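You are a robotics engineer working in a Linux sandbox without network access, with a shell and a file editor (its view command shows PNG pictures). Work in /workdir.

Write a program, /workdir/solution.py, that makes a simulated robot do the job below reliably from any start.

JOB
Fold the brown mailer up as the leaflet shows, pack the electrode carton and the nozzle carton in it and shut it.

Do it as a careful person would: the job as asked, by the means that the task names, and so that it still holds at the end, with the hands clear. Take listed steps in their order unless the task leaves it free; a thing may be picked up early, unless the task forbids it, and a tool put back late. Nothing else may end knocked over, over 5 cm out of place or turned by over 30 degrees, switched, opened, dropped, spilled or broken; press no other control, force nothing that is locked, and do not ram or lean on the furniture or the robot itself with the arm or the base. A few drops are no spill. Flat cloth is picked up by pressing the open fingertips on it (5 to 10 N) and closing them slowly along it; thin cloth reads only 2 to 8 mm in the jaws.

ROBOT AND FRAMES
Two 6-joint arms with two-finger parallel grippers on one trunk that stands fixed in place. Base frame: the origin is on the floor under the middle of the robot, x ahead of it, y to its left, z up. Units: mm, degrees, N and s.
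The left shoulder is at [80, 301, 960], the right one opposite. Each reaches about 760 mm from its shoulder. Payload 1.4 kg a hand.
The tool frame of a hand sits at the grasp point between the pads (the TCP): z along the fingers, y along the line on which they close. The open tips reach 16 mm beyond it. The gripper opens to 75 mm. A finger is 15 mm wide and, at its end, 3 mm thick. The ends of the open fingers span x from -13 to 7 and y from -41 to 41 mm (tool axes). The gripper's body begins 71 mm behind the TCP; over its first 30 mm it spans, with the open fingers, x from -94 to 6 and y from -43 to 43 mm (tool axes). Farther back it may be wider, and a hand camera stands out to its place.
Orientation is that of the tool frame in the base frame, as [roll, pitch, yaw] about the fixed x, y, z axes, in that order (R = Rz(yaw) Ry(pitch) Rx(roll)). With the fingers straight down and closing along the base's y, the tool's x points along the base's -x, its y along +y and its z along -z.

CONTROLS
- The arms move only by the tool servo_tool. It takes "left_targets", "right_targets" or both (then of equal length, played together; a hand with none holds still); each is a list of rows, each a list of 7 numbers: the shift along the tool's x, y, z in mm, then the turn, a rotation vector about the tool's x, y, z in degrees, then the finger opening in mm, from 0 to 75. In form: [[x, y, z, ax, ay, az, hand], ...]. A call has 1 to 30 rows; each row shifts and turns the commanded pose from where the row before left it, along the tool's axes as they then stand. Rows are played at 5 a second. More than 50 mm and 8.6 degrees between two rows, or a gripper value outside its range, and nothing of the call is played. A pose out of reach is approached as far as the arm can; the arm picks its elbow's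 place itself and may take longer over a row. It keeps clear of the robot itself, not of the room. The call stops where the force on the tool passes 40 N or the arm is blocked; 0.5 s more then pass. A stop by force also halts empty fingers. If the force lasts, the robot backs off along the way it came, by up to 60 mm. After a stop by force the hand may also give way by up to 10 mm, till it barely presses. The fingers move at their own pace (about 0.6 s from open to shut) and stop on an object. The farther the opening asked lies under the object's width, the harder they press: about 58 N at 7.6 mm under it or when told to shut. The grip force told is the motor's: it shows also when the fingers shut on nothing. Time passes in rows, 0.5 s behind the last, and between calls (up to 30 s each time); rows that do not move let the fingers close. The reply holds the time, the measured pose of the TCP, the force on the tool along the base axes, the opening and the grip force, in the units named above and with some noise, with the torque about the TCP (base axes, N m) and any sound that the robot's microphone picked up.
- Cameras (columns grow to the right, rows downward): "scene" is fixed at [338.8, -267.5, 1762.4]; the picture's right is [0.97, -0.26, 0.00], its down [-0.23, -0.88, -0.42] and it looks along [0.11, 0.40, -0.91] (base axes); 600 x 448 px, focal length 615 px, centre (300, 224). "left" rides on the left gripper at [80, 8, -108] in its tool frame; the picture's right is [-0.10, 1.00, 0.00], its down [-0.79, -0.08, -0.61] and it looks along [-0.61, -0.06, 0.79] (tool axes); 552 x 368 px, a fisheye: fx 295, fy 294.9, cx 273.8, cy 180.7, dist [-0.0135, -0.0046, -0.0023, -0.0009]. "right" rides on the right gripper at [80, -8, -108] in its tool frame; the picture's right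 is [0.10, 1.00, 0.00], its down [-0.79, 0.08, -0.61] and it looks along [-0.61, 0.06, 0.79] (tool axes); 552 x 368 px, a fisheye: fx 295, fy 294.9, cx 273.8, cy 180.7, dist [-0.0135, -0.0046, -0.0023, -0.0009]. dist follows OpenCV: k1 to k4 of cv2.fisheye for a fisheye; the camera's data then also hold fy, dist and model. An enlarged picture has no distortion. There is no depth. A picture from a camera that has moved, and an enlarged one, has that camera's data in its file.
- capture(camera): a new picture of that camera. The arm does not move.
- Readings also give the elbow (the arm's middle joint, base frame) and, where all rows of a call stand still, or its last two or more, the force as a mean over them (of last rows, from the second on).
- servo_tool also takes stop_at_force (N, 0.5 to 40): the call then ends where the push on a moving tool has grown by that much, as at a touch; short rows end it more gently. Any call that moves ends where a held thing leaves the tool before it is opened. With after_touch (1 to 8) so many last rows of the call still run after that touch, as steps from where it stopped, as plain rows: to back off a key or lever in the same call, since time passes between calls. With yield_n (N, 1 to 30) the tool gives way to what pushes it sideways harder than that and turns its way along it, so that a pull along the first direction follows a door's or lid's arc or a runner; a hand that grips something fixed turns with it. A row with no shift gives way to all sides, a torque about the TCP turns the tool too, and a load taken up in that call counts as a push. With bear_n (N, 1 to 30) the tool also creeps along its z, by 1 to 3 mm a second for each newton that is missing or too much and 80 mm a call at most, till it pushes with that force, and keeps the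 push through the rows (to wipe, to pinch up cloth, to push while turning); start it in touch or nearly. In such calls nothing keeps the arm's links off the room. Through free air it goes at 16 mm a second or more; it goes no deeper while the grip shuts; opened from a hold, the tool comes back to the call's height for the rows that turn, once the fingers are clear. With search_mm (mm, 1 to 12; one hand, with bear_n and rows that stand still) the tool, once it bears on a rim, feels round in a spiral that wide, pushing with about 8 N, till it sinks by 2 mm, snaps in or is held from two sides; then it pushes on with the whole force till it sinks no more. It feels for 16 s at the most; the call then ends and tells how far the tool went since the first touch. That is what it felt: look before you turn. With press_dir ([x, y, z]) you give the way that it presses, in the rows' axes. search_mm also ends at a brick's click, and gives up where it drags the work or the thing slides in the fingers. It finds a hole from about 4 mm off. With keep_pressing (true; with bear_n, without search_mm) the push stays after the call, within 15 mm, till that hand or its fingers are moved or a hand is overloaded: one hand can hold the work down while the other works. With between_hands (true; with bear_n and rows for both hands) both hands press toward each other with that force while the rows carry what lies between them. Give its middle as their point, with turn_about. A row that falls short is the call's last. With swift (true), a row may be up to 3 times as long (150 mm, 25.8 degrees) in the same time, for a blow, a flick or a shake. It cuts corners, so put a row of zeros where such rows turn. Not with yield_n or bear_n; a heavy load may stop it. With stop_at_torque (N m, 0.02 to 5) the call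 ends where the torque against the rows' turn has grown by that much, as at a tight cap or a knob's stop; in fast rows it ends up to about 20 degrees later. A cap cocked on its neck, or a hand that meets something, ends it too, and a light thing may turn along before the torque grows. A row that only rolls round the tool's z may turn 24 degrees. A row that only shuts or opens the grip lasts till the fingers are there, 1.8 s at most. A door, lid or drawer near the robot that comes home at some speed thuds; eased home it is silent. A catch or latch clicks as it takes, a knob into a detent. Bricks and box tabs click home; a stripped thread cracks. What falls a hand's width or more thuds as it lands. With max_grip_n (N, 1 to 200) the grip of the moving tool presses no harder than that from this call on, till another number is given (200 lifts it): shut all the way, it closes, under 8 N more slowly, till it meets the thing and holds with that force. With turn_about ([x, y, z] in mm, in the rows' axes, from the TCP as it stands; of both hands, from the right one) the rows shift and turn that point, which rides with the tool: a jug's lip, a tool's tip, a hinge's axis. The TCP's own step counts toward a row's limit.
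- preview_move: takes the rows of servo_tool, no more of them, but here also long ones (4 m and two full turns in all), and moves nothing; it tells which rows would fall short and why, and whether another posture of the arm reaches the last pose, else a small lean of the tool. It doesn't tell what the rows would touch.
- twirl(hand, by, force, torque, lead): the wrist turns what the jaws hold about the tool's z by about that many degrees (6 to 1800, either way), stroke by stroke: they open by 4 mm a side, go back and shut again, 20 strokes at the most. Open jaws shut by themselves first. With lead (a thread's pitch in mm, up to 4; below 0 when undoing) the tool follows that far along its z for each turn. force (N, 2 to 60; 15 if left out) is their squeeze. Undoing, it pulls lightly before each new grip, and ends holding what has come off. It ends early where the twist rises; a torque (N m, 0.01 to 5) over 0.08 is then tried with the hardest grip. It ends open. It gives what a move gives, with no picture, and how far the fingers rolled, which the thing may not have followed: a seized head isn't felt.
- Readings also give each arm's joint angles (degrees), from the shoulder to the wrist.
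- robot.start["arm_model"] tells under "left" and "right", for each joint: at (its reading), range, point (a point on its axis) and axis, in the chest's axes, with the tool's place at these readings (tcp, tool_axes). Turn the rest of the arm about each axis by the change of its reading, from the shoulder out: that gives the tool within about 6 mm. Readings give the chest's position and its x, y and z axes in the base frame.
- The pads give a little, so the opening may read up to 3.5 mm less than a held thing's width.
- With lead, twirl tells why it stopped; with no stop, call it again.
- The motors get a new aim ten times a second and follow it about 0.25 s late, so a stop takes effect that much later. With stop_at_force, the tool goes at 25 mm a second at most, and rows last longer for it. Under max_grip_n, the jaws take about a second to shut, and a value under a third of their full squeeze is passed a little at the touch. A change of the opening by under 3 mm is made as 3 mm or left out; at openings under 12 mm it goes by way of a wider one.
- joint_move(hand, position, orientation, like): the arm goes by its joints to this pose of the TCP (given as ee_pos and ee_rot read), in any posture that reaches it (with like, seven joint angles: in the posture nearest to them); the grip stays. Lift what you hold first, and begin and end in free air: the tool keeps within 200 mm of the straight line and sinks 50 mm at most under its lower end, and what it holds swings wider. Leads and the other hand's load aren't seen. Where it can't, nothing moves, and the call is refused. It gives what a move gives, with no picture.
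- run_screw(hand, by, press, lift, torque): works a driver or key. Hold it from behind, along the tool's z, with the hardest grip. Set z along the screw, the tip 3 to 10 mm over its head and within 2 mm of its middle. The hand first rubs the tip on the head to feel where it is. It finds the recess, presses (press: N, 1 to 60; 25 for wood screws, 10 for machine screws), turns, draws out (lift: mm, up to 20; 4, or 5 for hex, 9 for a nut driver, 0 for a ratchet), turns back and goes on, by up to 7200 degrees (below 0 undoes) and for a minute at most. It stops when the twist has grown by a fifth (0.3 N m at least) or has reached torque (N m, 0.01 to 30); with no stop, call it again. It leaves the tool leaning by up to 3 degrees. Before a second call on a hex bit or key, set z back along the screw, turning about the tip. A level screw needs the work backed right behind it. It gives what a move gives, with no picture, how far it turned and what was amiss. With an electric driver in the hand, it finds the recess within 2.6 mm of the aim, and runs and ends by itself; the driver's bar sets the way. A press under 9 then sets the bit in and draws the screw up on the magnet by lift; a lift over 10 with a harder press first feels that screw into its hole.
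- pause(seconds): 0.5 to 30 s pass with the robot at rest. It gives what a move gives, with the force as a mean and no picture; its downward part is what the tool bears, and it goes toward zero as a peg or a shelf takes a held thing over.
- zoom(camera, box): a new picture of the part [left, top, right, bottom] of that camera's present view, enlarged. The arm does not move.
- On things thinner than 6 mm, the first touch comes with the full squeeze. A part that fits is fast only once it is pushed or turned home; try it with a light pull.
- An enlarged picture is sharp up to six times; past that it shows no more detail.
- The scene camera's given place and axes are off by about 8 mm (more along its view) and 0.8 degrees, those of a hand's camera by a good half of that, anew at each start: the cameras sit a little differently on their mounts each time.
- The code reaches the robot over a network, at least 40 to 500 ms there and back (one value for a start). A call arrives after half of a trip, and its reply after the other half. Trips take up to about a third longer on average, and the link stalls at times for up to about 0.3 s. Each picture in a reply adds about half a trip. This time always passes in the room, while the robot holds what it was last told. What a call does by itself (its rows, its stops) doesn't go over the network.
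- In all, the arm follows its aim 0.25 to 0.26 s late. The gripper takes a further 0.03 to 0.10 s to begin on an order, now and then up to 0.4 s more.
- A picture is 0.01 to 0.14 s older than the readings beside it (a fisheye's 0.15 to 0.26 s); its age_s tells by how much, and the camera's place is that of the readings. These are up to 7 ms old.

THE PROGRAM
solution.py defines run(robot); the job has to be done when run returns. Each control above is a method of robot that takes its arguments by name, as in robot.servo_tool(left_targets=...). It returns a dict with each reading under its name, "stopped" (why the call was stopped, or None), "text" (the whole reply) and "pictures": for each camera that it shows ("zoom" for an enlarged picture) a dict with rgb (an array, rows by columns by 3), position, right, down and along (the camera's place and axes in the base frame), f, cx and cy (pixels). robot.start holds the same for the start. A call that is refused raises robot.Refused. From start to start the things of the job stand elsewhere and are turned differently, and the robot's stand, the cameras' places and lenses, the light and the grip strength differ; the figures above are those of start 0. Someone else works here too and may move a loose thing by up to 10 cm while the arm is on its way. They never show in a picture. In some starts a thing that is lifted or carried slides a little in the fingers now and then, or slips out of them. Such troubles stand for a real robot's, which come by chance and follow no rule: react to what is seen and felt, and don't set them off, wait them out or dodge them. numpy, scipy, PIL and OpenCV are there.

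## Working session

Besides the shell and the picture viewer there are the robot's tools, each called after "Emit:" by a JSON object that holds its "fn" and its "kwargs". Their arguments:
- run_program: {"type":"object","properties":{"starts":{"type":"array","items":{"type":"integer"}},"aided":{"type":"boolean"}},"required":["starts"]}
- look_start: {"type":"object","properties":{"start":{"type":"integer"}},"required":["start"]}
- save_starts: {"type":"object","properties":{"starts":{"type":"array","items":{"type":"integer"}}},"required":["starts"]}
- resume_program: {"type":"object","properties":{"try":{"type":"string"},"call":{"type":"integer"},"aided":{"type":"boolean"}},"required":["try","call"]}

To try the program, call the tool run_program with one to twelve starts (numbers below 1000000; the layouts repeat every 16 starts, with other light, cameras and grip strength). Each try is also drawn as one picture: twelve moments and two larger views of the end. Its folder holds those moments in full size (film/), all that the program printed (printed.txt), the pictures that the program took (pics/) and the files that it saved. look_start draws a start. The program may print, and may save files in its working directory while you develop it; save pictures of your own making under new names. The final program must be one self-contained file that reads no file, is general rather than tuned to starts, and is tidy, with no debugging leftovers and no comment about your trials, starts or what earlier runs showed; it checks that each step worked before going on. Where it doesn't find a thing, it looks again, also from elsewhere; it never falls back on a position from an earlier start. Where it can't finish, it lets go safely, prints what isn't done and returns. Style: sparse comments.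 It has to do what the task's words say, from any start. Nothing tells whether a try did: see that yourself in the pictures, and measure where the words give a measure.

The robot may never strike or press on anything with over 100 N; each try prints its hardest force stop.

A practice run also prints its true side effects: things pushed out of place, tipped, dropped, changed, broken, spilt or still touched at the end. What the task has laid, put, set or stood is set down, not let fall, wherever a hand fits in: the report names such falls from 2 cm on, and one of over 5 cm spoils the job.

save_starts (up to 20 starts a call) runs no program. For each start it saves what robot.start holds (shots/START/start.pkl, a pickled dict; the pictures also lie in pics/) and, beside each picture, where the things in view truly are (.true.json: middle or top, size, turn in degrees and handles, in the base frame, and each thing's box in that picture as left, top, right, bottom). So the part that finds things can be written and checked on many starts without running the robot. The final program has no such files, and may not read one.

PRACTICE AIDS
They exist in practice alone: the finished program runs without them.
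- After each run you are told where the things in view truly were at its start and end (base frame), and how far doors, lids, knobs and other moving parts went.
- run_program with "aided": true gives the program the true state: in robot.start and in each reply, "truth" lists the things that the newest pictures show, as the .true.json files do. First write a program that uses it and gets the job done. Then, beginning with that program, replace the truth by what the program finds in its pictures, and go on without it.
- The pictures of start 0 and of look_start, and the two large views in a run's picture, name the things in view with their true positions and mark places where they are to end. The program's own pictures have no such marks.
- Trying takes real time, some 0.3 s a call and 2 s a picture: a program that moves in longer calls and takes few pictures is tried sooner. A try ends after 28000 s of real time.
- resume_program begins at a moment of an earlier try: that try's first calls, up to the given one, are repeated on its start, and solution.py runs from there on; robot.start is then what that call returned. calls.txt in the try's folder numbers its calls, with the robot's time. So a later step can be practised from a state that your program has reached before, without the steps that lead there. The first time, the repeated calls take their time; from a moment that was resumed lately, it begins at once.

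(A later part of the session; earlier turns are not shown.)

```bash
cd /workdir; for s in 64 65 66 68 71 73 76 79; do echo "--- $s"; awk '/^== 12/,/^== 14/' runs/083_start$s/log.txt | grep -E "squared|rolled|deep|pinch|press|again|LOOK side|LOOK reg|open|ridge|Looking|raised" | sed -e 's/Looking again: a hand has met.*/STOP/' -e 's/[LR]inner=[0-9.]*//' -e 's/[LR][fb]e=[0-9.]*//g' -e 's/  */ /g' -e 's/\[ /[/g' | cut -c1-90 | grep -v -E "^[0-9]+ (deep)" | tr '\n' ';' | cut -c1-1500; echo; done
```

```text
--- 64
242 squared l [-60 70 46] [1 -6 2] g0.0/44 back=90.7 lid=-3.6;255 rolled l [-70 -8 32] [-3 -3 4] g38.5/0 Ltop=81.4 Louter=90.3 front=82.1 back=86.9;Looking again: ABORT lock:deep.;268 LOOK regain 3 sup 0.74/875 err -0.2,0.3/-0.3 (+3) t 593;276 raised l [-70 -11 60] [-5 -2 2] g62.6/7 Ltop=41.8 Louter=77.4 back=85.4;277 rolled l [-75 -11 48] [-1 0 0] g51.1/0 Ltop=55.9;280 pinch l [-86 -3 16] [1 1 -3] g8.6/39 0,1/0/1 Louter=90.0 Ltop=68.2;281 press l [-89 -8 8] [-1 -3 26] g8.6/39 0,1/0/0 Ltop=69.3;282 press l [-90 -10 5] [-1 -3 28] g8.6/38 ;283 press l [-91 -10 4] [-3 -7 37] g8.6/38 Ltop=70.6;284 again l [-85 -1 33] [2 2 -2] g11.5/0 0,2/0/0 Ltop=71.7;285 pinch l [-84 -1 34] [1 2 0] g8.6/38 1,2/0/0 ;286 press l [-88 -7 27] [-1 -2 26] g8.6/39 ;287 press l [-89 -8 24] [-1 -3 30] g8.6/38 ;STOP;300 LOOK regain 3 sup 0.76/840 err -1.0,-0.2/0.1 Ltop=78(-4) t 676;318 rolled r [69 -7 33] [-1 2 2] g41.0/1 Rtop=92.3 Router=90.3 ;321 pinch r [85 -4 15] [0 0 -4] g8.6/37 1,0/0/0 Router=90.0 Rtop=69.1;322 press r [90 -9 7] [1 -3 25] g8.6/38 Rtop=70.3;323 press r [90 -10 5] [3 -6 32] g8.6/38 ;324 again r [87 -5 31] [0 1 -1] g11.5/0 Rtop=76.3;325 pinch r [86 -5 34] [2 -2 0] g8.6/39 1,1/0/1 ;326 press r [90 -10 25] [1 -2 26] g8.6/39 1,0/0/0 ;327 press r [90 -11 23] [1 -5 33] g8.6/39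 1,1/0/0 Rtop=77.2;STOP;340 LOOK regain 3 sup 0.84/890 err -0.0,-0.3/-0.1 Rtop=80 Router=90 t 778;

--- 65
219 squared l [-59 72 45] [0 -6 2] g0.0/39 lid=-4.0;239 rolled l [-69 -7 32] [-2 -1 4] g38.9/0 Ltop=90.9 Louter=90.4 front=83.6;Looking again: ABORT roll:rolled.;251 LOOK regain 3 sup 0.83/968 err 0.3,0.3/-0.1 (+9) t 550;258 raised l [-61 -10 61] [-4 -2 0] g61.8/0 Ltop=60.2 Louter=90.4 ;259 rolled l [-70 -8 31] [-2 -2 4] g37.7/1 -1,0/0/0 Ltop=93.1;262 pinch l [-85 -3 15] [-1 0 -3] g8.5/31 -1,1/0/0 Ltop=69.1;263 press l [-87 -7 8] [-2 -4 27] g8.5/32 -1,0/0/0 Ltop=70.1;264 press l [-89 -8 5] [-2 -4 28] g8.9/32 ;265 press l [-90 -9 3] [-5 -6 37] g8.9/32 -1,1/0/0 Ltop=72.6;266 again l [-84 -4 32] [0 0 -3] g11.8/0 Ltop=77.2;267 pinch l [-85 -3 33] [1 2 0] g8.9/32 -1,1/0/1 ;268 press l [-88 -8 26] [-2 -3 27] g8.9/31 -1,1/0/0 Ltop=78.2;269 press l [-89 -10 23] [-2 -2 28] g8.9/32 ;270 press l [-89 -10 21] [-4 -6 36] g8.9/32 Ltop=80.8 front=87.1 heard=click;272 open l [-83 -2 32] [0 0 -2] g25.9/0 front=88.3;279 LOOK side 2 sup 0.89/698 err 0.7,0.6/-0.1 Ltop=81 t 623;296 rolled r [69 -7 34] [1 -1 3] g40.7/0 Rtop=99.1 Router=90.3 ;299 pinch r [85 -4 16] [3 -2 0] g8.9/25 1,1/0/0 Rtop=71.0 back=88.8;300 press r [89 -8 9] [1 -3 28] g8.9/25 Rtop=76.1;301 press r [90 -9 6] [3 -6 32] g8.9/26 Rtop=81.0 heard=click;303 open r [84 -2 15] [0 0 -1] g25.9/0 Rtop=81.9;310 LOOK side 2 sup 0.83/613 err 0.1,-0.2/-0.4 Rtop=82 t 696;

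--- 66
241 squared l [-59 71 48] [0 -6 2] g0.0/39 0,0/0/0 back=90.9 lid=-3.9;261 rolled l [-69 -9 34] [-3 -2 3] g38.5/1 0,-1/1/0 Ltop=84.6 Louter=90.3 front=82.6 back=;264 pinch l [-85 -4 16] [0 0 -2] g8.5/36 0,-1/0/0 Ltop=69.3;265 press l [-89 -8 8] [-2 -3 29] g8.5/36 0,0/0/0 ;266 press l [-90 -9 6] [-2 -8 36] g8.5/36 Ltop=70.5;267 again l [-84 -4 32] [0 1 -1] g11.5/0 Ltop=73.3;268 pinch l [-84 -4 33] [-1 0 0] g8.9/36 ;269 press l [-89 -9 27] [0 -1 26] g8.9/36 0,-1/0/0 ;270 press l [-90 -9 24] [-3 -5 30] g8.9/36 ;STOP;283 LOOK regain 3 sup 0.82/971 err -0.9,0.4/-0.4 Ltop=76 t 633;301 rolled r [69 -7 34] [3 -2 5] g38.5/0 Rtop=91.5 Router=90.4 front=83.7;Looking again: ABORT lock:deep/r.;314 LOOK regain 3 sup 0.34/400 err -432.4,-121.5/17.3 t 713;323 LOOK regain 3 sup 0.54/623 err -405.9,-113.0/17.8 t 736;332 LOOK regain 3 sup 0.67/105 err -142.2,-107.9/0.3 t 764;

--- 68
219 squared l [-58 74 46] [0 -3 1] g0.0/40 ;232 rolled l [-70 -6 33] [-3 -1 3] g38.1/1 Ltop=93.1 Louter=90.4 back=89.3;235 pinch l [-84 -3 15] [-1 0 -3] g8.6/34 Louter=90.0 Ltop=70.1;236 press l [-89 -8 7] [-1 -3 27] g8.6/34 -1,-1/0/0 ;237 press l [-90 -9 5] [-1 -4 30] g8.6/35 Ltop=71.0;STOP;250 LOOK regain 3 sup 0.84/1021 err -0.1,0.0/0.2 Ltop=73(+6) t 517;268 rolled r [69 -5 32] [3 -2 3] g40.0/1 0,0/0/0 Rtop=96.9 Router=90.4 Linner=101.7 Ltop=7;271 pinch r [84 -2 16] [0 1 0] g8.6/34 Rtop=70.4;272 press r [89 -7 8] [1 -2 27] g8.6/34 Rtop=71.5;273 press r [90 -7 6] [2 -6 34] g8.6/34 ;274 again r [84 -6 30] [0 0 -1] g11.6/0 Rtop=74.9;275 pinch r [84 -6 32] [1 1 0] g8.6/35 0,0/0/1 ;276 press r [88 -10 25] [1 -2 26] g8.6/35 1,0/0/0 Rtop=76.2;277 press r [90 -12 21] [2 -3 28] g8.6/35 ;278 press r [90 -12 20] [3 -6 38] g8.9/35 Rtop=77.9;STOP;291 LOOK regain 3 sup 0.91/1011 err -0.7,0.3/0.1 Rtop=80(-4) Router=90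 t 610;

--- 71
230 squared l [-60 71 46] [1 -4 2] g0.0/39 back=91.2 lid=-3.9;243 rolled l [-69 -8 33] [-3 -1 4] g39.4/0 0,4/0/0 Ltop=89.3 Louter=90.4 front=83.2 back=8;246 pinch l [-85 -5 15] [0 0 -2] g8.6/37 -1,4/0/0 Ltop=69.5;247 press l [-90 -9 7] [-1 -2 27] g8.6/38 ;248 press l [-90 -10 5] [-3 -7 35] g8.6/38 Ltop=70.9;249 again l [-85 -5 30] [0 0 -1] g11.5/0 Ltop=72.5;250 pinch l [-85 -5 32] [0 0 0] g8.6/37 ;251 press l [-90 -10 24] [0 -3 27] g8.6/38 ;252 press l [-90 -11 22] [0 -3 32] g8.6/38 -1,5/0/0 ;STOP;265 LOOK regain 3 sup 0.83/889 err 0.5,0.0/-0.4 Ltop=75(-4) t 553;274 raised l [-62 -9 66] [-3 -2 1] g61.8/1 0,0/0/0 Ltop=75.3;275 rolled l [-70 -11 32] [-3 -2 2] g40.0/0 -1,0/0/0 Ltop=76.5;278 pinch l [-85 -7 15] [-2 -1 0] g8.6/37 Ltop=77.7;279 press l [-89 -12 9] [-2 -3 25] g8.6/37 ;280 press l [-90 -13 6] [-1 -4 30] g8.6/38 Ltop=78.8;STOP;293 LOOK regain 3 sup 0.90/967 err 0.4,-0.4/-0.3 t 617;319 rolled r [69 -5 33] [2 0 4] g40.6/1 0,0/0/0 Rtop=99.0 Router=90.3 ;322 pinch r [84 -1 16] [-1 3 -1] g8.6/35 Rtop=69.5;323 press r [90 -6 9] [1 -3 26] g8.6/35 Rtop=71.2;324 press r [90 -6 6] [1 -3 32] g8.6/36 Rtop=72.2;325 again r [86 -4 32] [-1 0 -2] g11.5/0 Rtop=77.1;326 pinch r [85 -3 33] [1 0 0] g9.0/35 0,1/0/0 ;327 press r [89 -7 26] [0 -4 26] g9.0/35 ;328 press r [90 -8 23] [1 -4 30] g9.0/35 Rtop=78.2;329 press r [90 -8 22] [2 -5 36] g9.0/35 Rtop=80.3 heard=click;331 open r [87 -3 30] [0 0 -2] g25.9/0 ;338 LOOK side 2 sup 0.87/662 err -0.1,-0.5/-0.2 Rtop=80 t 718;

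--- 73
230 squared l [-58 67 43] [1 -4 1] g0.0/39 0,1/0/0 back=91.8 lid=-4.0;243 rolled l [-70 -13 32] [-3 -2 4] g38.4/1 0,-1/0/0 Ltop=83.4 Louter=90.3 front=82.5 back;246 pinch l [-85 -10 15] [-2 0 -3] g8.7/32 Ltop=68.1;247 press l [-88 -16 8] [-2 -2 27] g8.7/33 ;248 press l [-89 -17 5] [-2 -2 31] g8.7/32 Ltop=69.6;249 again l [-85 -14 29] [-3 -2 -3] g11.9/1 ;250 pinch l [-85 -13 31] [0 1 -3] g8.7/31 Ltop=68.1;251 press l [-88 -16 25] [-2 -2 24] g8.7/31 ;252 press l [-89 -18 22] [-2 -2 27] g8.7/31 ;253 press l [-90 -19 20] [-2 -4 33] g8.7/31 Ltop=69.4;STOP;266 LOOK regain 3 sup 0.92/1025 err 0.1,-0.7/0.1 Ltop=77 t 659;286 rolled r [70 -4 32] [2 0 0] g38.6/2 1,1/0/0 Rtop=99.3 Router=90.4 ;289 pinch r [84 -2 17] [3 -1 0] g8.7/32 Rtop=70.5;290 press r [89 -7 8] [1 -2 27] g8.7/32 Rtop=72.2;291 press r [89 -7 6] [3 -5 34] g8.7/33 Rtop=74.1;292 again r [84 -5 32] [2 -1 -2] g11.7/0 Rtop=78.8;293 pinch r [84 -4 34] [0 0 0] g8.8/32 ;294 press r [88 -9 26] [2 -2 27] g8.8/32 Rtop=79.9 heard=click;296 open r [83 -4 33] [-1 2 -1] g25.8/0 ;303 LOOK side 2 sup 0.90/673 err -1.3,-0.5/-0.3 Rtop=80 t 758;

--- 76
243 squared l [-60 73 47] [1 -6 2] g0.0/39 back=87.5 lid=-2.0;Looking again: ABORT side:in.;266 LOOK regain 3 sup 0.86/975 err 0.0,1.4/-0.5 t 543;276 rolled l [-70 -6 33] [-3 -4 5] g38.8/1 Ltop=88.1 Louter=90.4 front=82.9 back=86.3;279 pinch l [-84 -1 17] [-3 -2 -2] g8.5/34 -1,0/0/0 Ltop=69.1;280 press l [-87 -6 9] [-2 -4 28] g8.5/35 ;281 press l [-87 -8 6] [-2 -5 30] g8.5/34 Ltop=70.1;STOP;294 LOOK regain 3 sup 0.84/885 err 0.3,1.6/-0.7 Ltop=72(+2) t 618;311 rolled r [70 -6 34] [2 -1 4] g38.1/1 0,-1/1/0 Rtop=91.9 Router=90.4 front=83.9;314 pinch r [85 -3 16] [0 1 2] g8.5/37 0,-1/0/0 Rtop=69.4;315 press r [89 -8 8] [0 -1 28] g8.5/37 Rtop=70.6;316 press r [90 -9 6] [0 -4 33] g8.5/37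 0,-1/1/0 ;317 again r [85 -8 29] [-1 0 0] g11.6/0 Rtop=75.0;318 pinch r [86 -7 31] [1 -1 0] g8.8/37 0,0/1/0 ;319 press r [89 -12 24] [0 -4 25] g8.8/36 0,-1/0/0 Rtop=76.1;320 press r [90 -14 20] [1 -2 28] g8.8/36 ;321 press r [90 -14 19] [0 -4 34] g8.8/36 ;STOP;334 LOOK regain 3 sup 0.94/951 err 1.0,1.0/-0.9 Rtop=79(+2) Router=90 (-4) Ltop=73(+8) t 7;

--- 79
234 squared l [-59 73 48] [1 -5 2] g0.0/41 back=91.2 lid=-3.9;247 rolled l [-69 -7 33] [-3 -1 4] g40.0/0 -1,0/0/0 Ltop=89.2 Louter=90.4 front=83.4;250 pinch l [-84 -4 16] [-2 0 -3] g8.5/32 Ltop=69.0;251 press l [-88 -9 8] [-1 -2 28] g8.5/32 Louter=90.3;252 press l [-88 -10 5] [-3 -5 32] g8.5/32 Ltop=70.2;253 again l [-84 -6 32] [0 0 -1] g11.7/0 Ltop=69.3;254 pinch l [-85 -5 33] [-1 0 0] g8.5/32 Ltop=68.1;255 press l [-87 -9 26] [-2 -4 26] g8.5/33 ;256 press l [-89 -11 22] [-1 -5 29] g8.5/33 ;257 press l [-90 -11 21] [-4 -7 36] g8.7/32 Ltop=69.8;STOP;270 LOOK regain 3 sup 0.87/975 err -0.4,0.3/-0.0 Ltop=72(+3) t 575;288 rolled r [69 -7 33] [3 -1 3] g39.4/0 0,1/0/0 Rtop=93.3 Router=90.4 ;291 pinch r [84 -4 16] [0 0 -3] g8.8/21 Rtop=70.1;292 press r [89 -8 7] [1 -3 27] g8.8/22 Rtop=80.9 front=86.8 heard=click;294 open r [86 -6 13] [-1 1 -1] g25.9/0 front=88.0;301 LOOK side 2 sup 0.93/685 err -0.2,-0.0/-0.1 Ltop=73(+8) (-9) Rtop=81 t 650;
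```

```bash
cd /workdir; ls; wc -l src/*.py dev/*.py; cat solution.py
```

```text
dev
geo.py
mont.py
old
pics
rect.py
runs
shots
solution.py
src
src_0150
src_076
src_080
start0
v
   414 src/bench.py
    49 src/cam.py
   116 src/eyes.py
   553 src/fold.py
   135 src/kin.py
   240 src/rig.py
   330 src/see.py
   152 src/shapes.py
    32 dev/blank.py
    20 dev/calib0.py
    18 dev/closes.py
     8 dev/data.py
    14 dev/draw.py
    42 dev/dry.py
    54 dev/dry2.py
     9 dev/ed.py
    34 dev/feas.py
     8 dev/hist.py
     7 dev/hist2.py
    18 dev/jumps.py
   138 dev/lab.py
    18 dev/locks.py
    23 dev/looks.py
    11 dev/o_ear.py
     9 dev/o_ear2.py
    20 dev/o_tuck.py
    25 dev/o_wing.py
    11 dev/o_wing2.py
     8 dev/o_wing3.py
    19 dev/opt.py
    12 dev/st.py
    54 dev/t_cal.py
    29 dev/t_cal2.py
    40 dev/t_cal3.py
    39 dev/t_cal4.py
    57 dev/t_cal5.py
    50 dev/t_cal6.py
    13 dev/t_col.py
    17 dev/t_eyes.py
    12 dev/t_fit.py
    16 dev/t_hv.py
    22 dev/t_in.py
    26 dev/t_lens.py
    27 dev/t_res.py
    17 dev/t_set.py
    12 dev/t_tip.py
  2978 total
import sys; sys.path.insert(0,'/workdir/dev')
from lab import *
AB={0:['lock:deep'],1:['roll:rolled','far'],2:['lock:deep/r'],3:['close:curl'],4:['close:enter'],5:['carry:carried','wing:60'],7:['drop:over'],12:['side:in','ear:off']}
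def run(robot): attempt(robot,abort=AB)
```

```bash
cd /workdir; cat src/fold.py
```

```text
from bench import *

LOCKED = {'outer': 90, 'top': 82, 'inner': 98, 'front ear': 89, 'back ear': 89}

# Rolling a side flap: its rise and curl, the fingertip's place on it, the hand's lean and tilt, the fingers' spread, their push.
CURL = np.array([(3, 22, 38, 54, 5, 0, 0), (15, 25, 32, 58, 10, 0, 0), (40, 26, 32, 58, 20, 0, 0.5), (68, 28, 32, 45, 26, 0, 1),
                 (88, 50, 32, 22, 28, 0, 1.5), (90, 60, 33, 20, 28, 1.6, 1.5), (90, 90, 36, 20, 28, 1.35, 1),
                 (90, 110, 38, 18, 28, 1, 2), (90, 135, 42, 8, 26, 1, 2)])


def spring(length, angle):
    """The moment (N mm) of a crease of this length that is bent this far for the first time."""
    return 1.5 * length * np.radians(0.46 * angle + 3)


class Folder(Bench):
    """The steps of the leaflet."""

    home = None

    def lift_edge(self, hand, hinge, out, camera, length, top, lean, follow, push, tilt=0):
        """One pad comes down on the table, bears on a flat flap's edge and takes it up by friction."""
        rig, grip = self.rig, 7.3 / sin(lean)
        pad = (0.5, np.sign(slanted(out, 0, camera)[:, 1] @ out) * grip / 2, TIP)

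        def at(angle, gap, push, press):
            along = cos(angle) * out + sin(angle) * UP
            return self.way(slanted(out, lean - follow * angle, camera, tilt), np.r_[hinge, 0.5] + (length + gap) * along,
                            grip, pad, -push * along - press * UP)

        self.approach(hand, at(0, 7, 0, 0))
        rig.move(hand, [at(0, 7, 0, -8), at(0, 7, 0, 6)], step=10, hold=1); self.show('down', hand, pad)
        press = 6 + np.clip(8 - rig.force(hand)[2], -5, 6)
        rig.move(hand, [at(0, 7, 0, press), at(0, 0, 14, press)], step=7, hold=1); self.show('edge', hand, pad)
        rise = [at(a, 0, np.interp(a, (0, 8), (14, push)), 0) for a in np.linspace(0, top, 19)[1:]]
        rig.move(hand, [at(0, 0, 14, press - 5)] + rise, step=20, hold=3); self.show('up', hand, pad)
        rig.move(hand, [at(0.8 * top, 0, 6, 0), at(0.5 * top, 0, 2, 0), at(0.45 * top, 12, 0, 0)], step=12); self.show('off', hand, pad)

    def raise_edge(self, hand, names, point, *args):
        """Lifts a flap's edge till it stays high enough for fingertips to pass under. names: its panels, inner first."""
        for attempt in range(7):
            height = apply(panel_frames(np.eye(4), self.folds)[names[-1]], (*point, 0))[2]
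            print('edge at', round(height, 1))
            if height >= 9:
                return
            self.lift_edge(hand, *args)
            self.folds[names[0]] = max(self.folds.get(names[0], 0), 4)
            self.look([hand], moved=2.5, loose={name: 12 if len(names) == 1 else 6 for name in names}, least=0.5)
        raise Trouble(f'the {names[-1]} flap does not come up')

    def raise_front(self, lean, follow):
        self.raise_edge('right', ('front',), (25, -111), (25, -51.5), -Y, -X, 59.5, 42, lean, follow, 16)

    def loosen_front(self):
        self.hold_down('left', (22, 28), slanted(Y, 50, -X), -5 * Y)
        self.raise_front(6, 0.7)
        self.let_go('left', (0, 25, 50))

    def push_wall(self, hand, name, out, lead):
        """Shut fingertips lift a wall from behind, crease it nearly flat and let it come back upright."""
        rig = self.rig

        def at(angle, gap=0.0, load=1.0):
            axes = slanted(out, np.interp(angle, (25, 40, 90, 140, 170), lead), -X)
            return self.behind(name, {name: angle}, (18, out[1] * 98.5), axes, gap, load * spring(170, angle) / 47)

        rig.move(hand, [at(a) for a in range(34, 163, 8)], step=9, hold=2); self.show('top', hand); self.show('top', OTHER[hand])
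        rig.robot.pause(seconds=6)
        rig.move(hand, [at(a, load=max(0, a - 100) / 65) for a in range(160, 89, -10)] + [at(88, 8, 0)], step=12); self.show('off', hand)
        self.folds.update({name: 94, f'left {name} ear': -40, f'right {name} ear': -40})
        self.let_go(hand, 25 * out + 15 * UP)

    def back_wall(self):
        rig, (left, right) = self.rig, HANDS
        self.hold_down(right, (18, -22), slanted(-Y, 50, -X))
        self.raise_edge(left, ('back', 'lid', 'tuck'), (18, 262), (18, 51.5), Y, -X, 210.7, 35, 6, 0.8, 9)

        def under(y, z, lean):
            return self.way(slanted(Y, lean, -X), (18, 51.5 + y, z), 0)

        self.approach(left, under(224, 3, 52), back=(0, 5, 12))
        rig.move(left, [under(224, 3, 52), under(194, 4, 52)], step=12); self.show('in', left)
        rig.move(left, [under(186, 35, 62), under(170, 75, 72), under(143, 110, 74)], step=12); self.show('lift', left)
        rig.move(left, [under(128, 88, 74), under(88, 52, 73)], step=12, hold=1); self.show('half', left)
        rig.move(left, [under(102 * cos(a), 102 * sin(a), 70) for a in range(40, 91, 10)], step=12, hold=3); self.show('arc', left)
        rig.move(left, [under(102 * cos(a), 102 * sin(a), 70) for a in range(80, 39, -10)] + [under(50, 20, 70)], step=16); self.show('deep', left)

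        self.push_wall(left, 'back', Y, (70, 70, 55, 40, 25))
        self.let_go(right, (0, -20, 50))
        self.folds.update(lid=-2, tuck=0)
        self.park(left)
        self.look([right])

    def front_wall(self):
        rig, (left, right) = self.rig, HANDS
        axes, upright = slanted(-Y, 54, -X), slanted(-Y, 1, -X, 16)
        self.approach(right, self.way(slanted(-Y, 16, -X), (25, -175, 30), 0))
        self.approach(left, self.way(upright, (18, -25, 5), 0))
        self.hold_down(left, (18, 20), upright, -5 * Y, 19)
        self.folds['back'] = 85
        self.raise_front(16, 0)
        self.approach(right, self.way(axes, (18, -122, 3), 0), back=(0, -5, 12))
        rig.move(right, [self.way(axes, (18, -122, 3), 0), self.way(axes, (18, -96, 4), 0)], step=9, hold=1); self.show('in', right)
        self.push_wall(right, 'front', -Y, (56, 58, 56, 58, 61))
        self.let_go(left, (0, -15, 70))
        self.park(right)
        self.look([left])

    def carry(self, hand, poses):
        """Takes the mailer by its front wall through these poses."""
        rig, angle = self.rig, self.folds['front']
        wall = panel_frames(np.eye(4), self.folds)['front']

        def ease(axes, point):
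            held = inv(self.pose) @ self.way(axes, point, 0).pose
            return min(rig.ease({hand: Way(frame(None, 30 * UP) @ pose @ held, 0)}) for pose in [self.pose] + poses)

        axes, point = max(((slanted(-Y, 84 - angle, -X, tilt), apply(wall, (x, -89, CARD / 2)))
                           for tilt in (0, 10, 20) for x in (-25, -45, -62)), key=lambda option: ease(*option))
        print('carry', point, ease(axes, point))
        self.approach(hand, self.way(axes, point, 34), back=-38 * axes[:, 2])
        rig.move(hand, [self.way(axes, point, 34)], hold=1)
        rig.move(hand, [self.way(axes, point, 0)], hold=2, max_grip_n=30); self.show('pinch', hand)
        held = inv(self.pose) @ rig.pose(hand)
        rig.move(hand, [Way(frame(None, 3 * UP) @ pose @ held, 0) for pose in [self.pose] + poses], step=15, turn=5); self.show('carried', hand)
        rig.move(hand, [Way(poses[-1] @ held, 0)], hold=1)
        rig.settle({hand: Way(poses[-1] @ held, 0)}, (1, 1, 0))
        self.pose = planar(*(rig.pose(hand) @ inv(held))[:2, 3], yaw_of(rig.pose(hand) @ inv(held)))
        rig.move(hand, [Way(self.pose @ held, 30)], hold=2, max_grip_n=200); self.show('set', hand)
        self.let_go(hand, -45 * axes[:, 2])

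    def recentre(self):
        """Once it has its long walls, the mailer is kept with its lid away from the robot, where the hands reach both ends."""
        for _ in range(3):
            off = inv(self.home) @ self.pose
            if np.linalg.norm(off[:2, 3]) < 16 and abs(yaw_of(off)) < 6:
                return
            self.withdraw()
            self.carry('left', [between(self.pose, self.home, 0.5), self.home])
            self.look(['left'], BOX_SIGHT, moved=8)
        raise Trouble('the mailer cannot be brought into place')

    def turn_round(self):
        low = self.fixtures[(self.fixtures[:, 2] == TABLE) & (abs(self.fixtures[:, 1]) < 170), 0]
        self.home = planar(np.clip(low.min(initial=900) - 170, 385, 395), 0, -90)
        self.recentre()

    def hold_floor(self, s):
        """The hand opposite to the end s bears on the floor."""
        self.hold_down(END[-s], (-40 * s, -5), stance(205, 28, 195, s))

    def release_floor(self, s):
        self.let_go(END[-s], (-30 * s, 0, 70))
        self.park(END[-s])

    def ear(self, s, wall):
        rig, hand, name = self.rig, END[s], f'{END[s]} {wall} ear'
        first, last, y = {'back': ((-15, 52, -120), (-40, 52, -135), 1), 'front': ((0, 35, -130), (20, 35, -145), -1)}[wall]

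        def at(angle, gap=0.0, load=1.0, height=None):
            axes = stance(*(first + np.subtract(last, first) * angle / 135), s)
            height = height or np.interp(angle, (-20, 30, 85, 148), (20, 32, 34, 11))
            return self.behind(name, {name: angle, wall: np.interp(angle, (0, 90), (self.folds[wall], 90))},
                               (120 * s, (51.5 + height) * y), axes, gap, load * spring(54, max(0, angle)) / 35)

        self.hold_floor(s)
        begin = int(self.folds.get(name, 0))
        gap = 12 - 0.2 * min(0, begin)
        self.approach(hand, at(begin, gap, 0), back=(30 * s, 0, 12))
        rig.move(hand, [at(begin, gap, 0)] + [at(a) for a in range(begin, 147, 12)] + [at(148)], step=10, hold=15); self.show('top', hand)
        rig.move(hand, [at(a, 0, max(0, a - 85) / 60, 10) for a in range(145, 80, -15)] + [at(78, 8, 0, 12)], step=12); self.show('off', hand)
        self.folds.update({name: 85, wall: 83})
        self.let_go(hand, (25 * s, 0, 15))
        if (s, wall) == (1, 'front'):
            self.release_floor(s)
        self.look([hand], moved=3)

    def square_up(self, s):
        """Sets the back wall upright: while it leans out, its ear stands too high for the side flap to curl over it."""
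        def at(gap, push=0.0):
            return self.behind('back', {'back': 90}, (60 * s, 96), stance(12, 60, 265, s), gap, push)

        self.approach(END[s], at(18), back=(15 * s, 3, 10))
        self.rig.move(END[s], [at(18), at(0, 4)], step=8, hold=3); self.show('square', END[s])
        self.rig.move(END[s], [at(14)]); self.show('squared', END[s])
        self.folds['back'] = 89
        self.let_go(END[s], (30 * s, 5, 20))

    def side(self, s):
        """One fingertip lifts the side flap and curls it over the ears while the other keeps its outer wall up."""
        hand = END[s]
        panels = [f'{hand} {name}' for name in ('outer', 'top', 'inner')]
        self.hold_floor(s)
        if self.folds['back'] < 88:
            self.square_up(s)
        self.rig.clicks = 0
        if self.folds.get(panels[1], 0) + self.folds.get(panels[2], 0) > 55:
            self.roll_again(s)
        else:
            self.raise_edge(hand, panels, (212 * s, -28), (88.3 * s, -28), s * X, -Y, 123.4, 34, 7, 0, 11, 16)
            axes = slanted(s * X, 54, -Y, 5)
            self.approach(hand, self.way(axes, (222 * s, -8, 3), 0), back=(5 * s, 0, 12))
            self.rig.move(hand, [self.way(axes, (222 * s, -8, 3), 0), self.way(axes, (195 * s, -8, 4), 0)], step=9); self.show('in', hand)
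            self.roll(s, CURL)
        self.lock(s)
        self.park(hand)
        self.release_floor(s)
        self.look([END[-s]], BOX_SIGHT)
        if not self.rig.clicks and self.folds[panels[0]] == LOCKED['outer']:
            self.park()
            self.press_ridge(s)
            self.look([END[-s]], BOX_SIGHT)

    def roll(self, s, keys):
        rig, hand, out = self.rig, END[s], s * X
        outer, top, inner = (f'{hand} {name}' for name in ('outer', 'top', 'inner'))
        first = np.sign(slanted(out, 0, -Y)[:, 1] @ -out)

        def at(rise, curl, far, lean, tilt, spread, push):
            panel = panel_frames(np.eye(4), {outer: rise, top: curl / 2, inner: curl / 2})[inner]
            tip = apply(panel, (s * (154 + far), -8, -1))
            grip = spread * max(0, 90 - s * tip[0]) / cos(lean)
            force = -push * out - 2 * sin(min(curl, 90)) * UP
            return self.way(slanted(out, lean, -Y, tilt), tip, grip, (0.5, first * (grip / 2 + 2 * (curl < 60)), TIP - 1), force)

        rig.move(hand, [at(*(a + (b - a) * f)) for a, b in zip(keys, keys[1:]) for f in np.linspace(0, 1, 6)[1:]], step=15); self.show('rolled', hand)

    def roll_again(self, s):
        """Brings a side flap that has sprung back, but is curled, between the fingers and over the ears again."""
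        hand, outer = END[s], f'{END[s]} outer'
        first = np.sign(slanted(s * X, 0, -Y)[:, 1] @ (s * X))

        def at(rise, gap=0.0):
            lean, tilt, grip = (np.interp(rise, (10, 50, 90), values) for values in ((58, 52, 25), (10, 20, 28), (75, 72, 62)))
            tip = apply(panel_frames(np.eye(4), {outer: rise})[outer], (138 * s, -8, -1 - gap))
            return self.way(slanted(s * X, lean, -Y, tilt), np.maximum(tip, (-999, -999, 3)), grip, (0.5, first * grip / 2, TIP - 1), -sin(rise) * 2 * s * X)

        rise = self.folds[outer]
        self.approach(hand, at(rise, 9), back=(35 * s, 0, 18))
        self.rig.move(hand, [at(rise, 9)] + [at(a) for a in np.linspace(rise, 90, 8)], step=10, hold=1); self.show('raised', hand)
        self.roll(s, CURL[-3:])

    def lock(self, s):
        """Pinches the double wall shut and slides down it, which drags the inner wall along till its tab clicks."""
        rig, hand = self.rig, END[s]

        def at(x, z, grip, press=0.0):
            return self.way(slanted(s * X, np.interp(x, (72, 82), (5, 0)), -Y, 24), (x * s, -5, z), grip, force=-press * UP)

        rig.move(hand, [at(72, 12, 40), at(77, 12, 28)], step=6, hold=1); self.show('deep', hand)
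        rig.move(hand, [at(80, 13, 24), at(82, 13, 20), at(83, 14, 16), at(84, 14, 12.5)], step=4)
        for top in (14, 32, 32):
            if top > 14:
                rig.move(hand, [at(85, 6, 0)] + [at(85, 6, 12)] * 2 + [at(84, top, 12)], step=8); self.show('again', hand)
            rig.move(hand, [at(84, top, 0, -3)], hold=5, max_grip_n=21); self.show('pinch', hand)
            for z in range(top - 1, 4, -4):
                if not rig.clicks and rig.width(hand) > 7.4 and self.where(hand)[2] > 4.6 and rig.force(hand)[2] < 31:
                    rig.move(hand, [at(85, z, 0, 22)], step=2.5, hold=1); self.show('press', hand)
            if rig.clicks or rig.width(hand) < 7.4:
                break
        self.folds.update({f'{hand} {name}': angle for name, angle in LOCKED.items()}, front=89, back=89)
        rig.move(hand, [at(85, self.where(hand)[2] + 3, rig.arms[hand].grip, 2)], step=5, hold=1)
        rig.move(hand, [at(85, self.where(hand)[2] + 1, 26)], hold=2, max_grip_n=200); self.show('open', hand)
        self.let_go(hand, (0, -28, 66)); self.show('away', hand)

    def press_ridge(self, s):
        """The fingertips, set across the double wall's top, press its tab home."""
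        hand, axes = END[s], slanted(-Y, 12, s * X)
< truncated lines 269-284 >
...goal = self.pose @ frame(rot(X, lean), (0, y, CARD + clear + width / 2 * abs(sin(lean))))
        held = frame(slanted(X, 0, -SIDE[hand] * X, 10), (0, 0, height)) @ frame(None, -np.array(TIPS))
        start, _ = self.pick(name, [held])

        def over(pose, z, grip, press=0.0):
            return Way(frame(None, z * UP) @ pose @ held, grip, -press * UP)

        far = apply(inv(self.pose), start[:3, 3])[0]
        near = np.sign(far) * 195
        passes = [(max(far, near, key=abs), 0, 25), (near, 0, 25), (0.9 * near, 0, 78), (0, y / 3, 78)]
        self.bear(name, [over(start, 22, 0)] + [over(self.pose @ frame(rot(X, lean), at), 0, 0) for at in passes], step=30, turn=8); self.show('over', hand)
        self.bear(name, [over(goal, 20, 0)])
        extra = rig.settle({hand: over(goal, 20, 0)}, within=1.5)[hand]; self.show('in', hand)
        goal = frame(None, extra) @ goal
        rig.move(hand, [over(goal, 0, 0, 0 if clear else 2)], step=8, hold=1); self.show('put', hand)
        rig.move(hand, [over(goal, 0, width + 5)], hold=2, max_grip_n=200); self.show('open', hand)
        rig.move(hand, [Way(goal @ held @ frame(None, (0, 0, -z)), grip) for z, grip in ((22, width + 5), (30, 0))], step=8, hold=2); self.show('up', hand)

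    def nudge(self, hand):
        """The fingers spread between the back wall and the carton, which so moves toward the front."""
        axes = slanted(-Y, 20, -SIDE[hand] * X, 10)
        spread = [(36 - g / 4.5, 10 + g / 8, g) for g in range(12, 37, 4)]
        path = [(26, 38, 0), (36, 11, 0), (36, 10, 0), *spread, spread[-1], spread[-1]]
        if self.where(hand)[2] > 60:
            self.approach(hand, self.way(axes, (0, 10, 55), 0))
        self.rig.move(hand, [self.way(axes, (0, y, z), grip) for y, z, grip in path], step=8); self.show('nudged', hand)
        self.rig.move(hand, [self.way(axes, (0, y, z), 20) for y, z in ((27, 15), (27, 16), (27, 17), (0, 85))], step=14)

    def shove(self, out, near):
        """Astride a wall, the fingers slide down it and spread, which moves a carton off that wall."""
        s = int(out[0] or np.sign(near[0]))
        spot, thick, camera = ((84 * s, np.clip(near[1], -20, -5)), 9, -Y) if out[0] else ((22 * s, -51.5), 3, s * X)

        def at(z, gap):
            return self.way(slanted(out, 0, camera, 22), (*spot, z), thick + gap)

        self.park()
        self.approach(END[s], at(45, 20), back=(0, 0, 30))
        self.rig.move(END[s], [at(45, 20), at(40, 0)], hold=2, max_grip_n=4); self.show('astride', END[s])
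        self.rig.move(END[s], [at(11, 0)], step=6, hold=1); self.show('wedge', END[s])
        self.rig.move(END[s], [at(11, gap) for gap in (9, 12, 16)], hold=2, max_grip_n=200); self.show('shoved', END[s])
        self.rig.move(END[s], [at(11, 10), at(85, 10)])

    def contents(self, hand):
        """The cartons that show through the mailer's mouth: points on each, and how sure their places are."""
        views, found = self.look([hand], TOP_SIGHT).views, {}
        mouth = apply(self.pose, shell(-79, 79, -50, 50, 60, 60, 25))
        for view in views:
            within = cv2.fillConvexPoly(0 * view.open, cv2.convexHull(view.project(mouth).round().astype(np.int32)), 1)
            for image in (view.open, *view.colours.values()):
                image *= within
        for name, (colour, size, _) in CARTONS.items():
            pose, score = max((find_carton(view, colour, size, apply(self.pose, CARD * UP), 60) for view in views), key=lambda f: f[1])
            self.show_found(name, [(pose, score)])
            if score > 0.3:
                found[name] = carton_points(name, inv(self.pose) @ pose), score
        return found

    def pack(self, name):
        """Puts a carton in, clear of where the next one, the wings and the tuck flap come down."""
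        hand = CARTONS[name][2]
        if name in self.cartons or name not in self.contents(hand):
            self.park()
            if name not in self.ready:
                self.set_aside(name)
            self.ready.remove(name)
            if name == 'electrode':
                self.put_in(name, 3, 6, 11)
                self.nudge(hand)
            else:
                self.put_in(name, 26, 9, 16, 8)
                self.let_go(hand, (0, -25, 60))
        for _ in range(3):
            found = self.contents(hand)
            if name not in found:
                raise Trouble(f'the {name} carton is not in the mailer')
            points = np.concatenate([np.zeros((1, 3))] + [points for points, score in found.values() if score > 0.6])
            out, limit = max(((-Y, 44), (X, 69), (-X, 69)), key=lambda wall: (points @ wall[0]).max() - wall[1])
            if (points @ out).max() > limit:
                self.shove(out, points[(points @ out).argmax()])
            elif name == 'electrode' and points[:, 1].max() > 7:
                self.nudge(hand)
            else:
                return

    def on_tuck(self, s, lid, tuck, grip=0.0, force=None):
        """The hand at the end s pinches the tuck flap from its free edge."""
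        panel = panel_frames(np.eye(4), {**self.folds, 'lid': lid, 'tuck': tuck})['tuck']
        axes = panel[:3, :3] @ aim(-cos(33) * Y - sin(33) * s * X, s * X)
        return self.way(axes, apply(panel, (32 * s, 226, CARD / 2)), grip, force=force)

    def wing(self, s):
        rig, hand, holder, name = self.rig, END[s], END[-s], f'{END[s]} wing'
        lid = self.folds['lid']
        upright = max(self.folds['tuck'], 90 - self.folds['back'] - lid)
        self.park()
        self.approach(holder, self.on_tuck(-s, lid, upright, 36), back=(-25 * s, 0, 45))
        rig.move(holder, [self.on_tuck(-s, lid, upright, 36)], hold=1)
        rig.move(holder, [self.on_tuck(-s, lid, upright, 0)], hold=3, max_grip_n=200); self.show('pinch', holder)
        rig.move(holder, [self.on_tuck(-s, 12, 0, 0, -9 * UP)], step=6, hold=1); self.show('hold', holder)
        self.folds.update(lid=12, tuck=0)

        def at(angle, gap=0.0, load=1.0):
            axes = stance(*np.add((2, 58, -70), np.multiply((-32, 10, -40), angle / 150)), s)
            return self.behind(name, {name: angle}, (110 * s, 170), axes, gap, load * spring(91, max(60, angle)) / 33)

        def both(ways):
            return {hand: ways, holder: [self.on_tuck(-s, 12, 0, 0, -9 * UP - way.force @ self.pose[:3, :3] * 0.7) for way in ways]}

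        self.approach(hand, at(0, 12, 0), back=(30 * s, 5, 10))
        rig.together(both([at(0, 12, 0)] + [at(a) for a in range(0, 61, 12)]), step=10); self.show('60', hand)
        rig.together(both([at(a) for a in range(72, 145, 12)] + [at(148)]), step=10, hold=4); self.show('top', hand); self.show('top', holder)
        rig.robot.pause(seconds=6)
        rig.together(both([at(a, 0, max(0, a - 85) / 60) for a in range(145, 80, -15)] + [at(75, 10, 0)]), step=12); self.show('off', hand)
        self.folds[name] = 91
        self.let_go(hand, (25 * s, 0, 10))

    def drop_tuck(self, s, lid, tuck):
        hand = END[s]
        self.rig.move(hand, [self.on_tuck(s, lid, tuck)], step=5)
        self.rig.move(hand, [self.on_tuck(s, lid, tuck, 34)], hold=2); self.show('open', hand)
        self.folds.update(lid=lid, tuck=tuck)
        self.let_go(hand, -55 * (inv(self.pose) @ self.rig.pose(hand))[:3, 2])

    def bend_tuck(self, s):
        """One hand holds the front wall while the other, which has the tuck flap, turns it over."""
        rig, hand, holder = self.rig, END[s], END[-s]
        axes = slanted(-Y, 0, -s * X, 48)

        def wall(grip, force=0 * UP):
            return self.way(axes, (-41 * s, -52, 44), grip, force=force)

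        rig.move(hand, [self.on_tuck(s, 0, 0, 0, -4 * UP)], step=6)
        self.folds['lid'] = 0
        self.approach(holder, wall(28), back=(-22 * s, 0, 26))
        rig.move(holder, [wall(28)], hold=1)
        rig.move(holder, [wall(0)], hold=3, max_grip_n=200)
        rig.move(holder, [wall(0, -8 * UP - 1.5 * Y)], step=5); self.show('wall', holder)
        for lid, tuck in ((-8, 30), (-16, 60), (-23, 85), (-27, 102)):
            rig.move(hand, [self.on_tuck(s, lid, tuck, 0, 2.5 * Y - 3 * UP)], step=10, turn=4, hold=1); self.show('bend', hand)
        rig.move(hand, [self.on_tuck(s, -12, 75), self.on_tuck(s, -4, 60)], step=10, turn=4); self.show('back', hand)
        rig.move(holder, [wall(0), wall(28)], hold=2)
        self.let_go(holder, (-35 * s, -5, 32))
        self.park(holder)
        self.drop_tuck(s, 8, 54)
        self.folds.update(lid=3, tuck=51)

    def close(self, s):
        """One hand backs the mailer. The other, astride the tuck flap's crease, curls the flap and leads it inside."""
        rig, hand, backer = self.rig, END[s], END[-s]
        lid, rest, ahead = self.folds['lid'], 53, np.zeros(3)

        def pad(side, lean, point, grip, force):
            axes = slanted(-Y, lean, s * X, 32)
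            return self.way(axes, point, grip, (0.5, side * np.sign(axes[1, 1]) * grip / 2, TIP - 1), force)

        def at(lid, tuck, gap=0.0):
            panels = panel_frames(np.eye(4), {'back': 90, 'lid': lid, 'tuck': tuck})
            flap = panels['tuck']
            front = apply(flap, (0, 241, -gap))
            across = apply(panels['lid'], (0, 178, np.interp(lid, (44, 51), (-3, 0)))) - front
            lean = max(np.degrees(np.arcsin(unit(across)[2])), np.interp(lid, (0, 44), (8, -5)))
            load = np.clip((tuck - rest) / (102 - rest), 0, 1) * spring(146, max(tuck, 102)) / 31
            drag = np.interp(lid, (44, 60), (1, 3)) - load * (0.31 + cos(tuck))
            return pad(-1, lean, front + ahead, np.linalg.norm(across), (load * flap[:3, 2] + drag * flap[:3, 1]) * (not gap))

        def down(lid, lean, grip, press):
            panel = panel_frames(np.eye(4), {'back': 90, 'lid': lid})['lid']
            return pad(1, lean, apply(panel, (0, 178, -3)), grip, -press * UP)

        def backing(way, gap=0.0):
            push = max(0, way.force @ self.pose[:3, 1])
            return self.behind('back', {'back': 90}, (0, 94), stance(168, 60, 275, s), gap, push)

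        def both(ways, gap=0.0):
            return {hand: ways, backer: [backing(way, gap) for way in ways]}

        entered = lid > 65
        first = down(lid - 8, 16, 75, 0) if entered else at(lid, rest, 8)
        self.park()
        self.approach(backer, backing(first, 12), back=(-15 * s, 3, 10))
        self.approach(hand, first, back=(0, 0, 15))
        extra = rig.follow(both([first], 3), step=8)
        if not entered:
            extra = rig.follow(both([at(a, rest + 4) for a in np.linspace(lid, 44, 9)]), extra, step=8); self.show('half', hand); self.show('half', backer)
            for tuck in (72, 88, 102, 114):
                extra = rig.follow(both([at(44, tuck - 7), at(44, tuck)]), extra, step=5); self.show('curl', hand)
            for _ in range(3):
                self.folds.update(lid=49, tuck=108)
                pose = self.pose
                self.look(HANDS, loose={'lid': 6, 'tuck': 10}, least=0.4)
                self.pose = pose
                if self.folds['tuck'] > 109:
                    break
                ahead += min(0.55 * (117 - self.folds['tuck']), 6) * np.array([0, 0.9, -0.4])
                extra = rig.follow(both([at(44, 114)]), extra, step=4); self.show('curl', hand)
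            early = np.clip(self.folds['lid'] - 52, 0, 8)
            for lid, tuck in ((52, 114), (60, 113), (66, 111), (67, 110)):
                extra = rig.follow(both([at(lid - early, tuck)]), extra, step=5); self.show('enter', hand)
            extra = rig.follow(both([down(68, 24, 52, 3), down(70, 18, 66, 4), down(74, 18, 75, 4)]), extra, step=4); self.show('free', hand)
        extra = rig.follow(both([down(82, 16, 75, 6)], 2), extra, step=4); self.show('down', hand)
        extra = rig.follow(both([down(90, 16, 75, 9)], 4), extra, step=4); self.show('down', hand)
        extra = rig.follow(both([down(90, 16, 75, 14)], 12), extra, step=4); self.show('down', hand)
        self.folds.update(lid=91, tuck=88)
        self.let_go(backer, (-30 * s, 10, 25)); self.show('off', hand)
        self.let_go(hand, (0, -10, 55)); self.show('off', hand)
        self.look([hand], END_SIGHT)

    def first_wing(self):
        self.wing(1)
        self.drop_tuck(-1, 5, 0)
        self.look(['right'], BOX_SIGHT)

    def wing_and_tuck(self):
        self.wing(-1)
        self.park('left')
        self.bend_tuck(1)
        self.look(['right'], BOX_SIGHT)

    def steps(self):
        """What is to be done, the folds that it leaves, and how."""
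        return [('finding the mailer', {}, self.get_bearings),
                *((f'moving the {name} carton aside', {}, self.set_aside, name) for name in CARTONS),
                ('laying the mailer out', {}, self.lay_out),
                ('lifting the front flap', {}, self.loosen_front),
                ('the back wall', {'back': 94}, self.back_wall),
                ('the front wall', {'front': 94}, self.front_wall),
                ('turning the mailer', {}, self.turn_round),
                *((f'the {END[s]} {wall} ear', {f'{END[s]} {wall} ear': 85}, self.ear, s, wall) for s in (1, -1) for wall in ('back', 'front')),
                *((f'the {END[s]} side wall', {f'{END[s]} {name}': angle for name, angle in LOCKED.items()}, self.side, s) for s in (-1, 1)),
                *((f'packing the {name} carton', {}, self.pack, name) for name in CARTONS),
                ('the right wing', {'right wing': 91}, self.first_wing),
                ('the left wing and the tuck flap', {'left wing': 91, 'tuck': 51}, self.wing_and_tuck),
                ('shutting the lid', {'lid': 91, 'tuck': 88}, self.close, 1)]

    def achieve(self, folds, step, *args):
        """Repeats a step, with a fresh look in between, till it has gone through and the pictures show its folds."""
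        def made():
            return all(self.folds[name] > angle - 10 for name, angle in folds.items())

        for _ in range(4):
            try:
                if self.home is not None and self.folds['lid'] < 20:
                    self.recentre()
                step(*args)
                if made():
                    return
                trouble = Trouble('the card has sprung back')
            except Trouble as error:
                trouble = error
            print(f'Looking again: {trouble}.')
            self.folds.update(folds)
            self.withdraw() if self.edge is None else self.regain()
            if folds and made():
                return
        raise trouble


def run(robot):
    folder = Folder(Rig(robot))
    steps = folder.steps()
    try:
        while steps:
            folder.achieve(*steps[0][1:])
            del steps[0]
        print('The mailer is folded, packed and shut.')
    except Trouble as trouble:
        print(f'Giving up: {trouble}. Not done:', ', '.join(step[0] for step in steps) + '.')
    with contextlib.suppress(Trouble):
        folder.withdraw()
```

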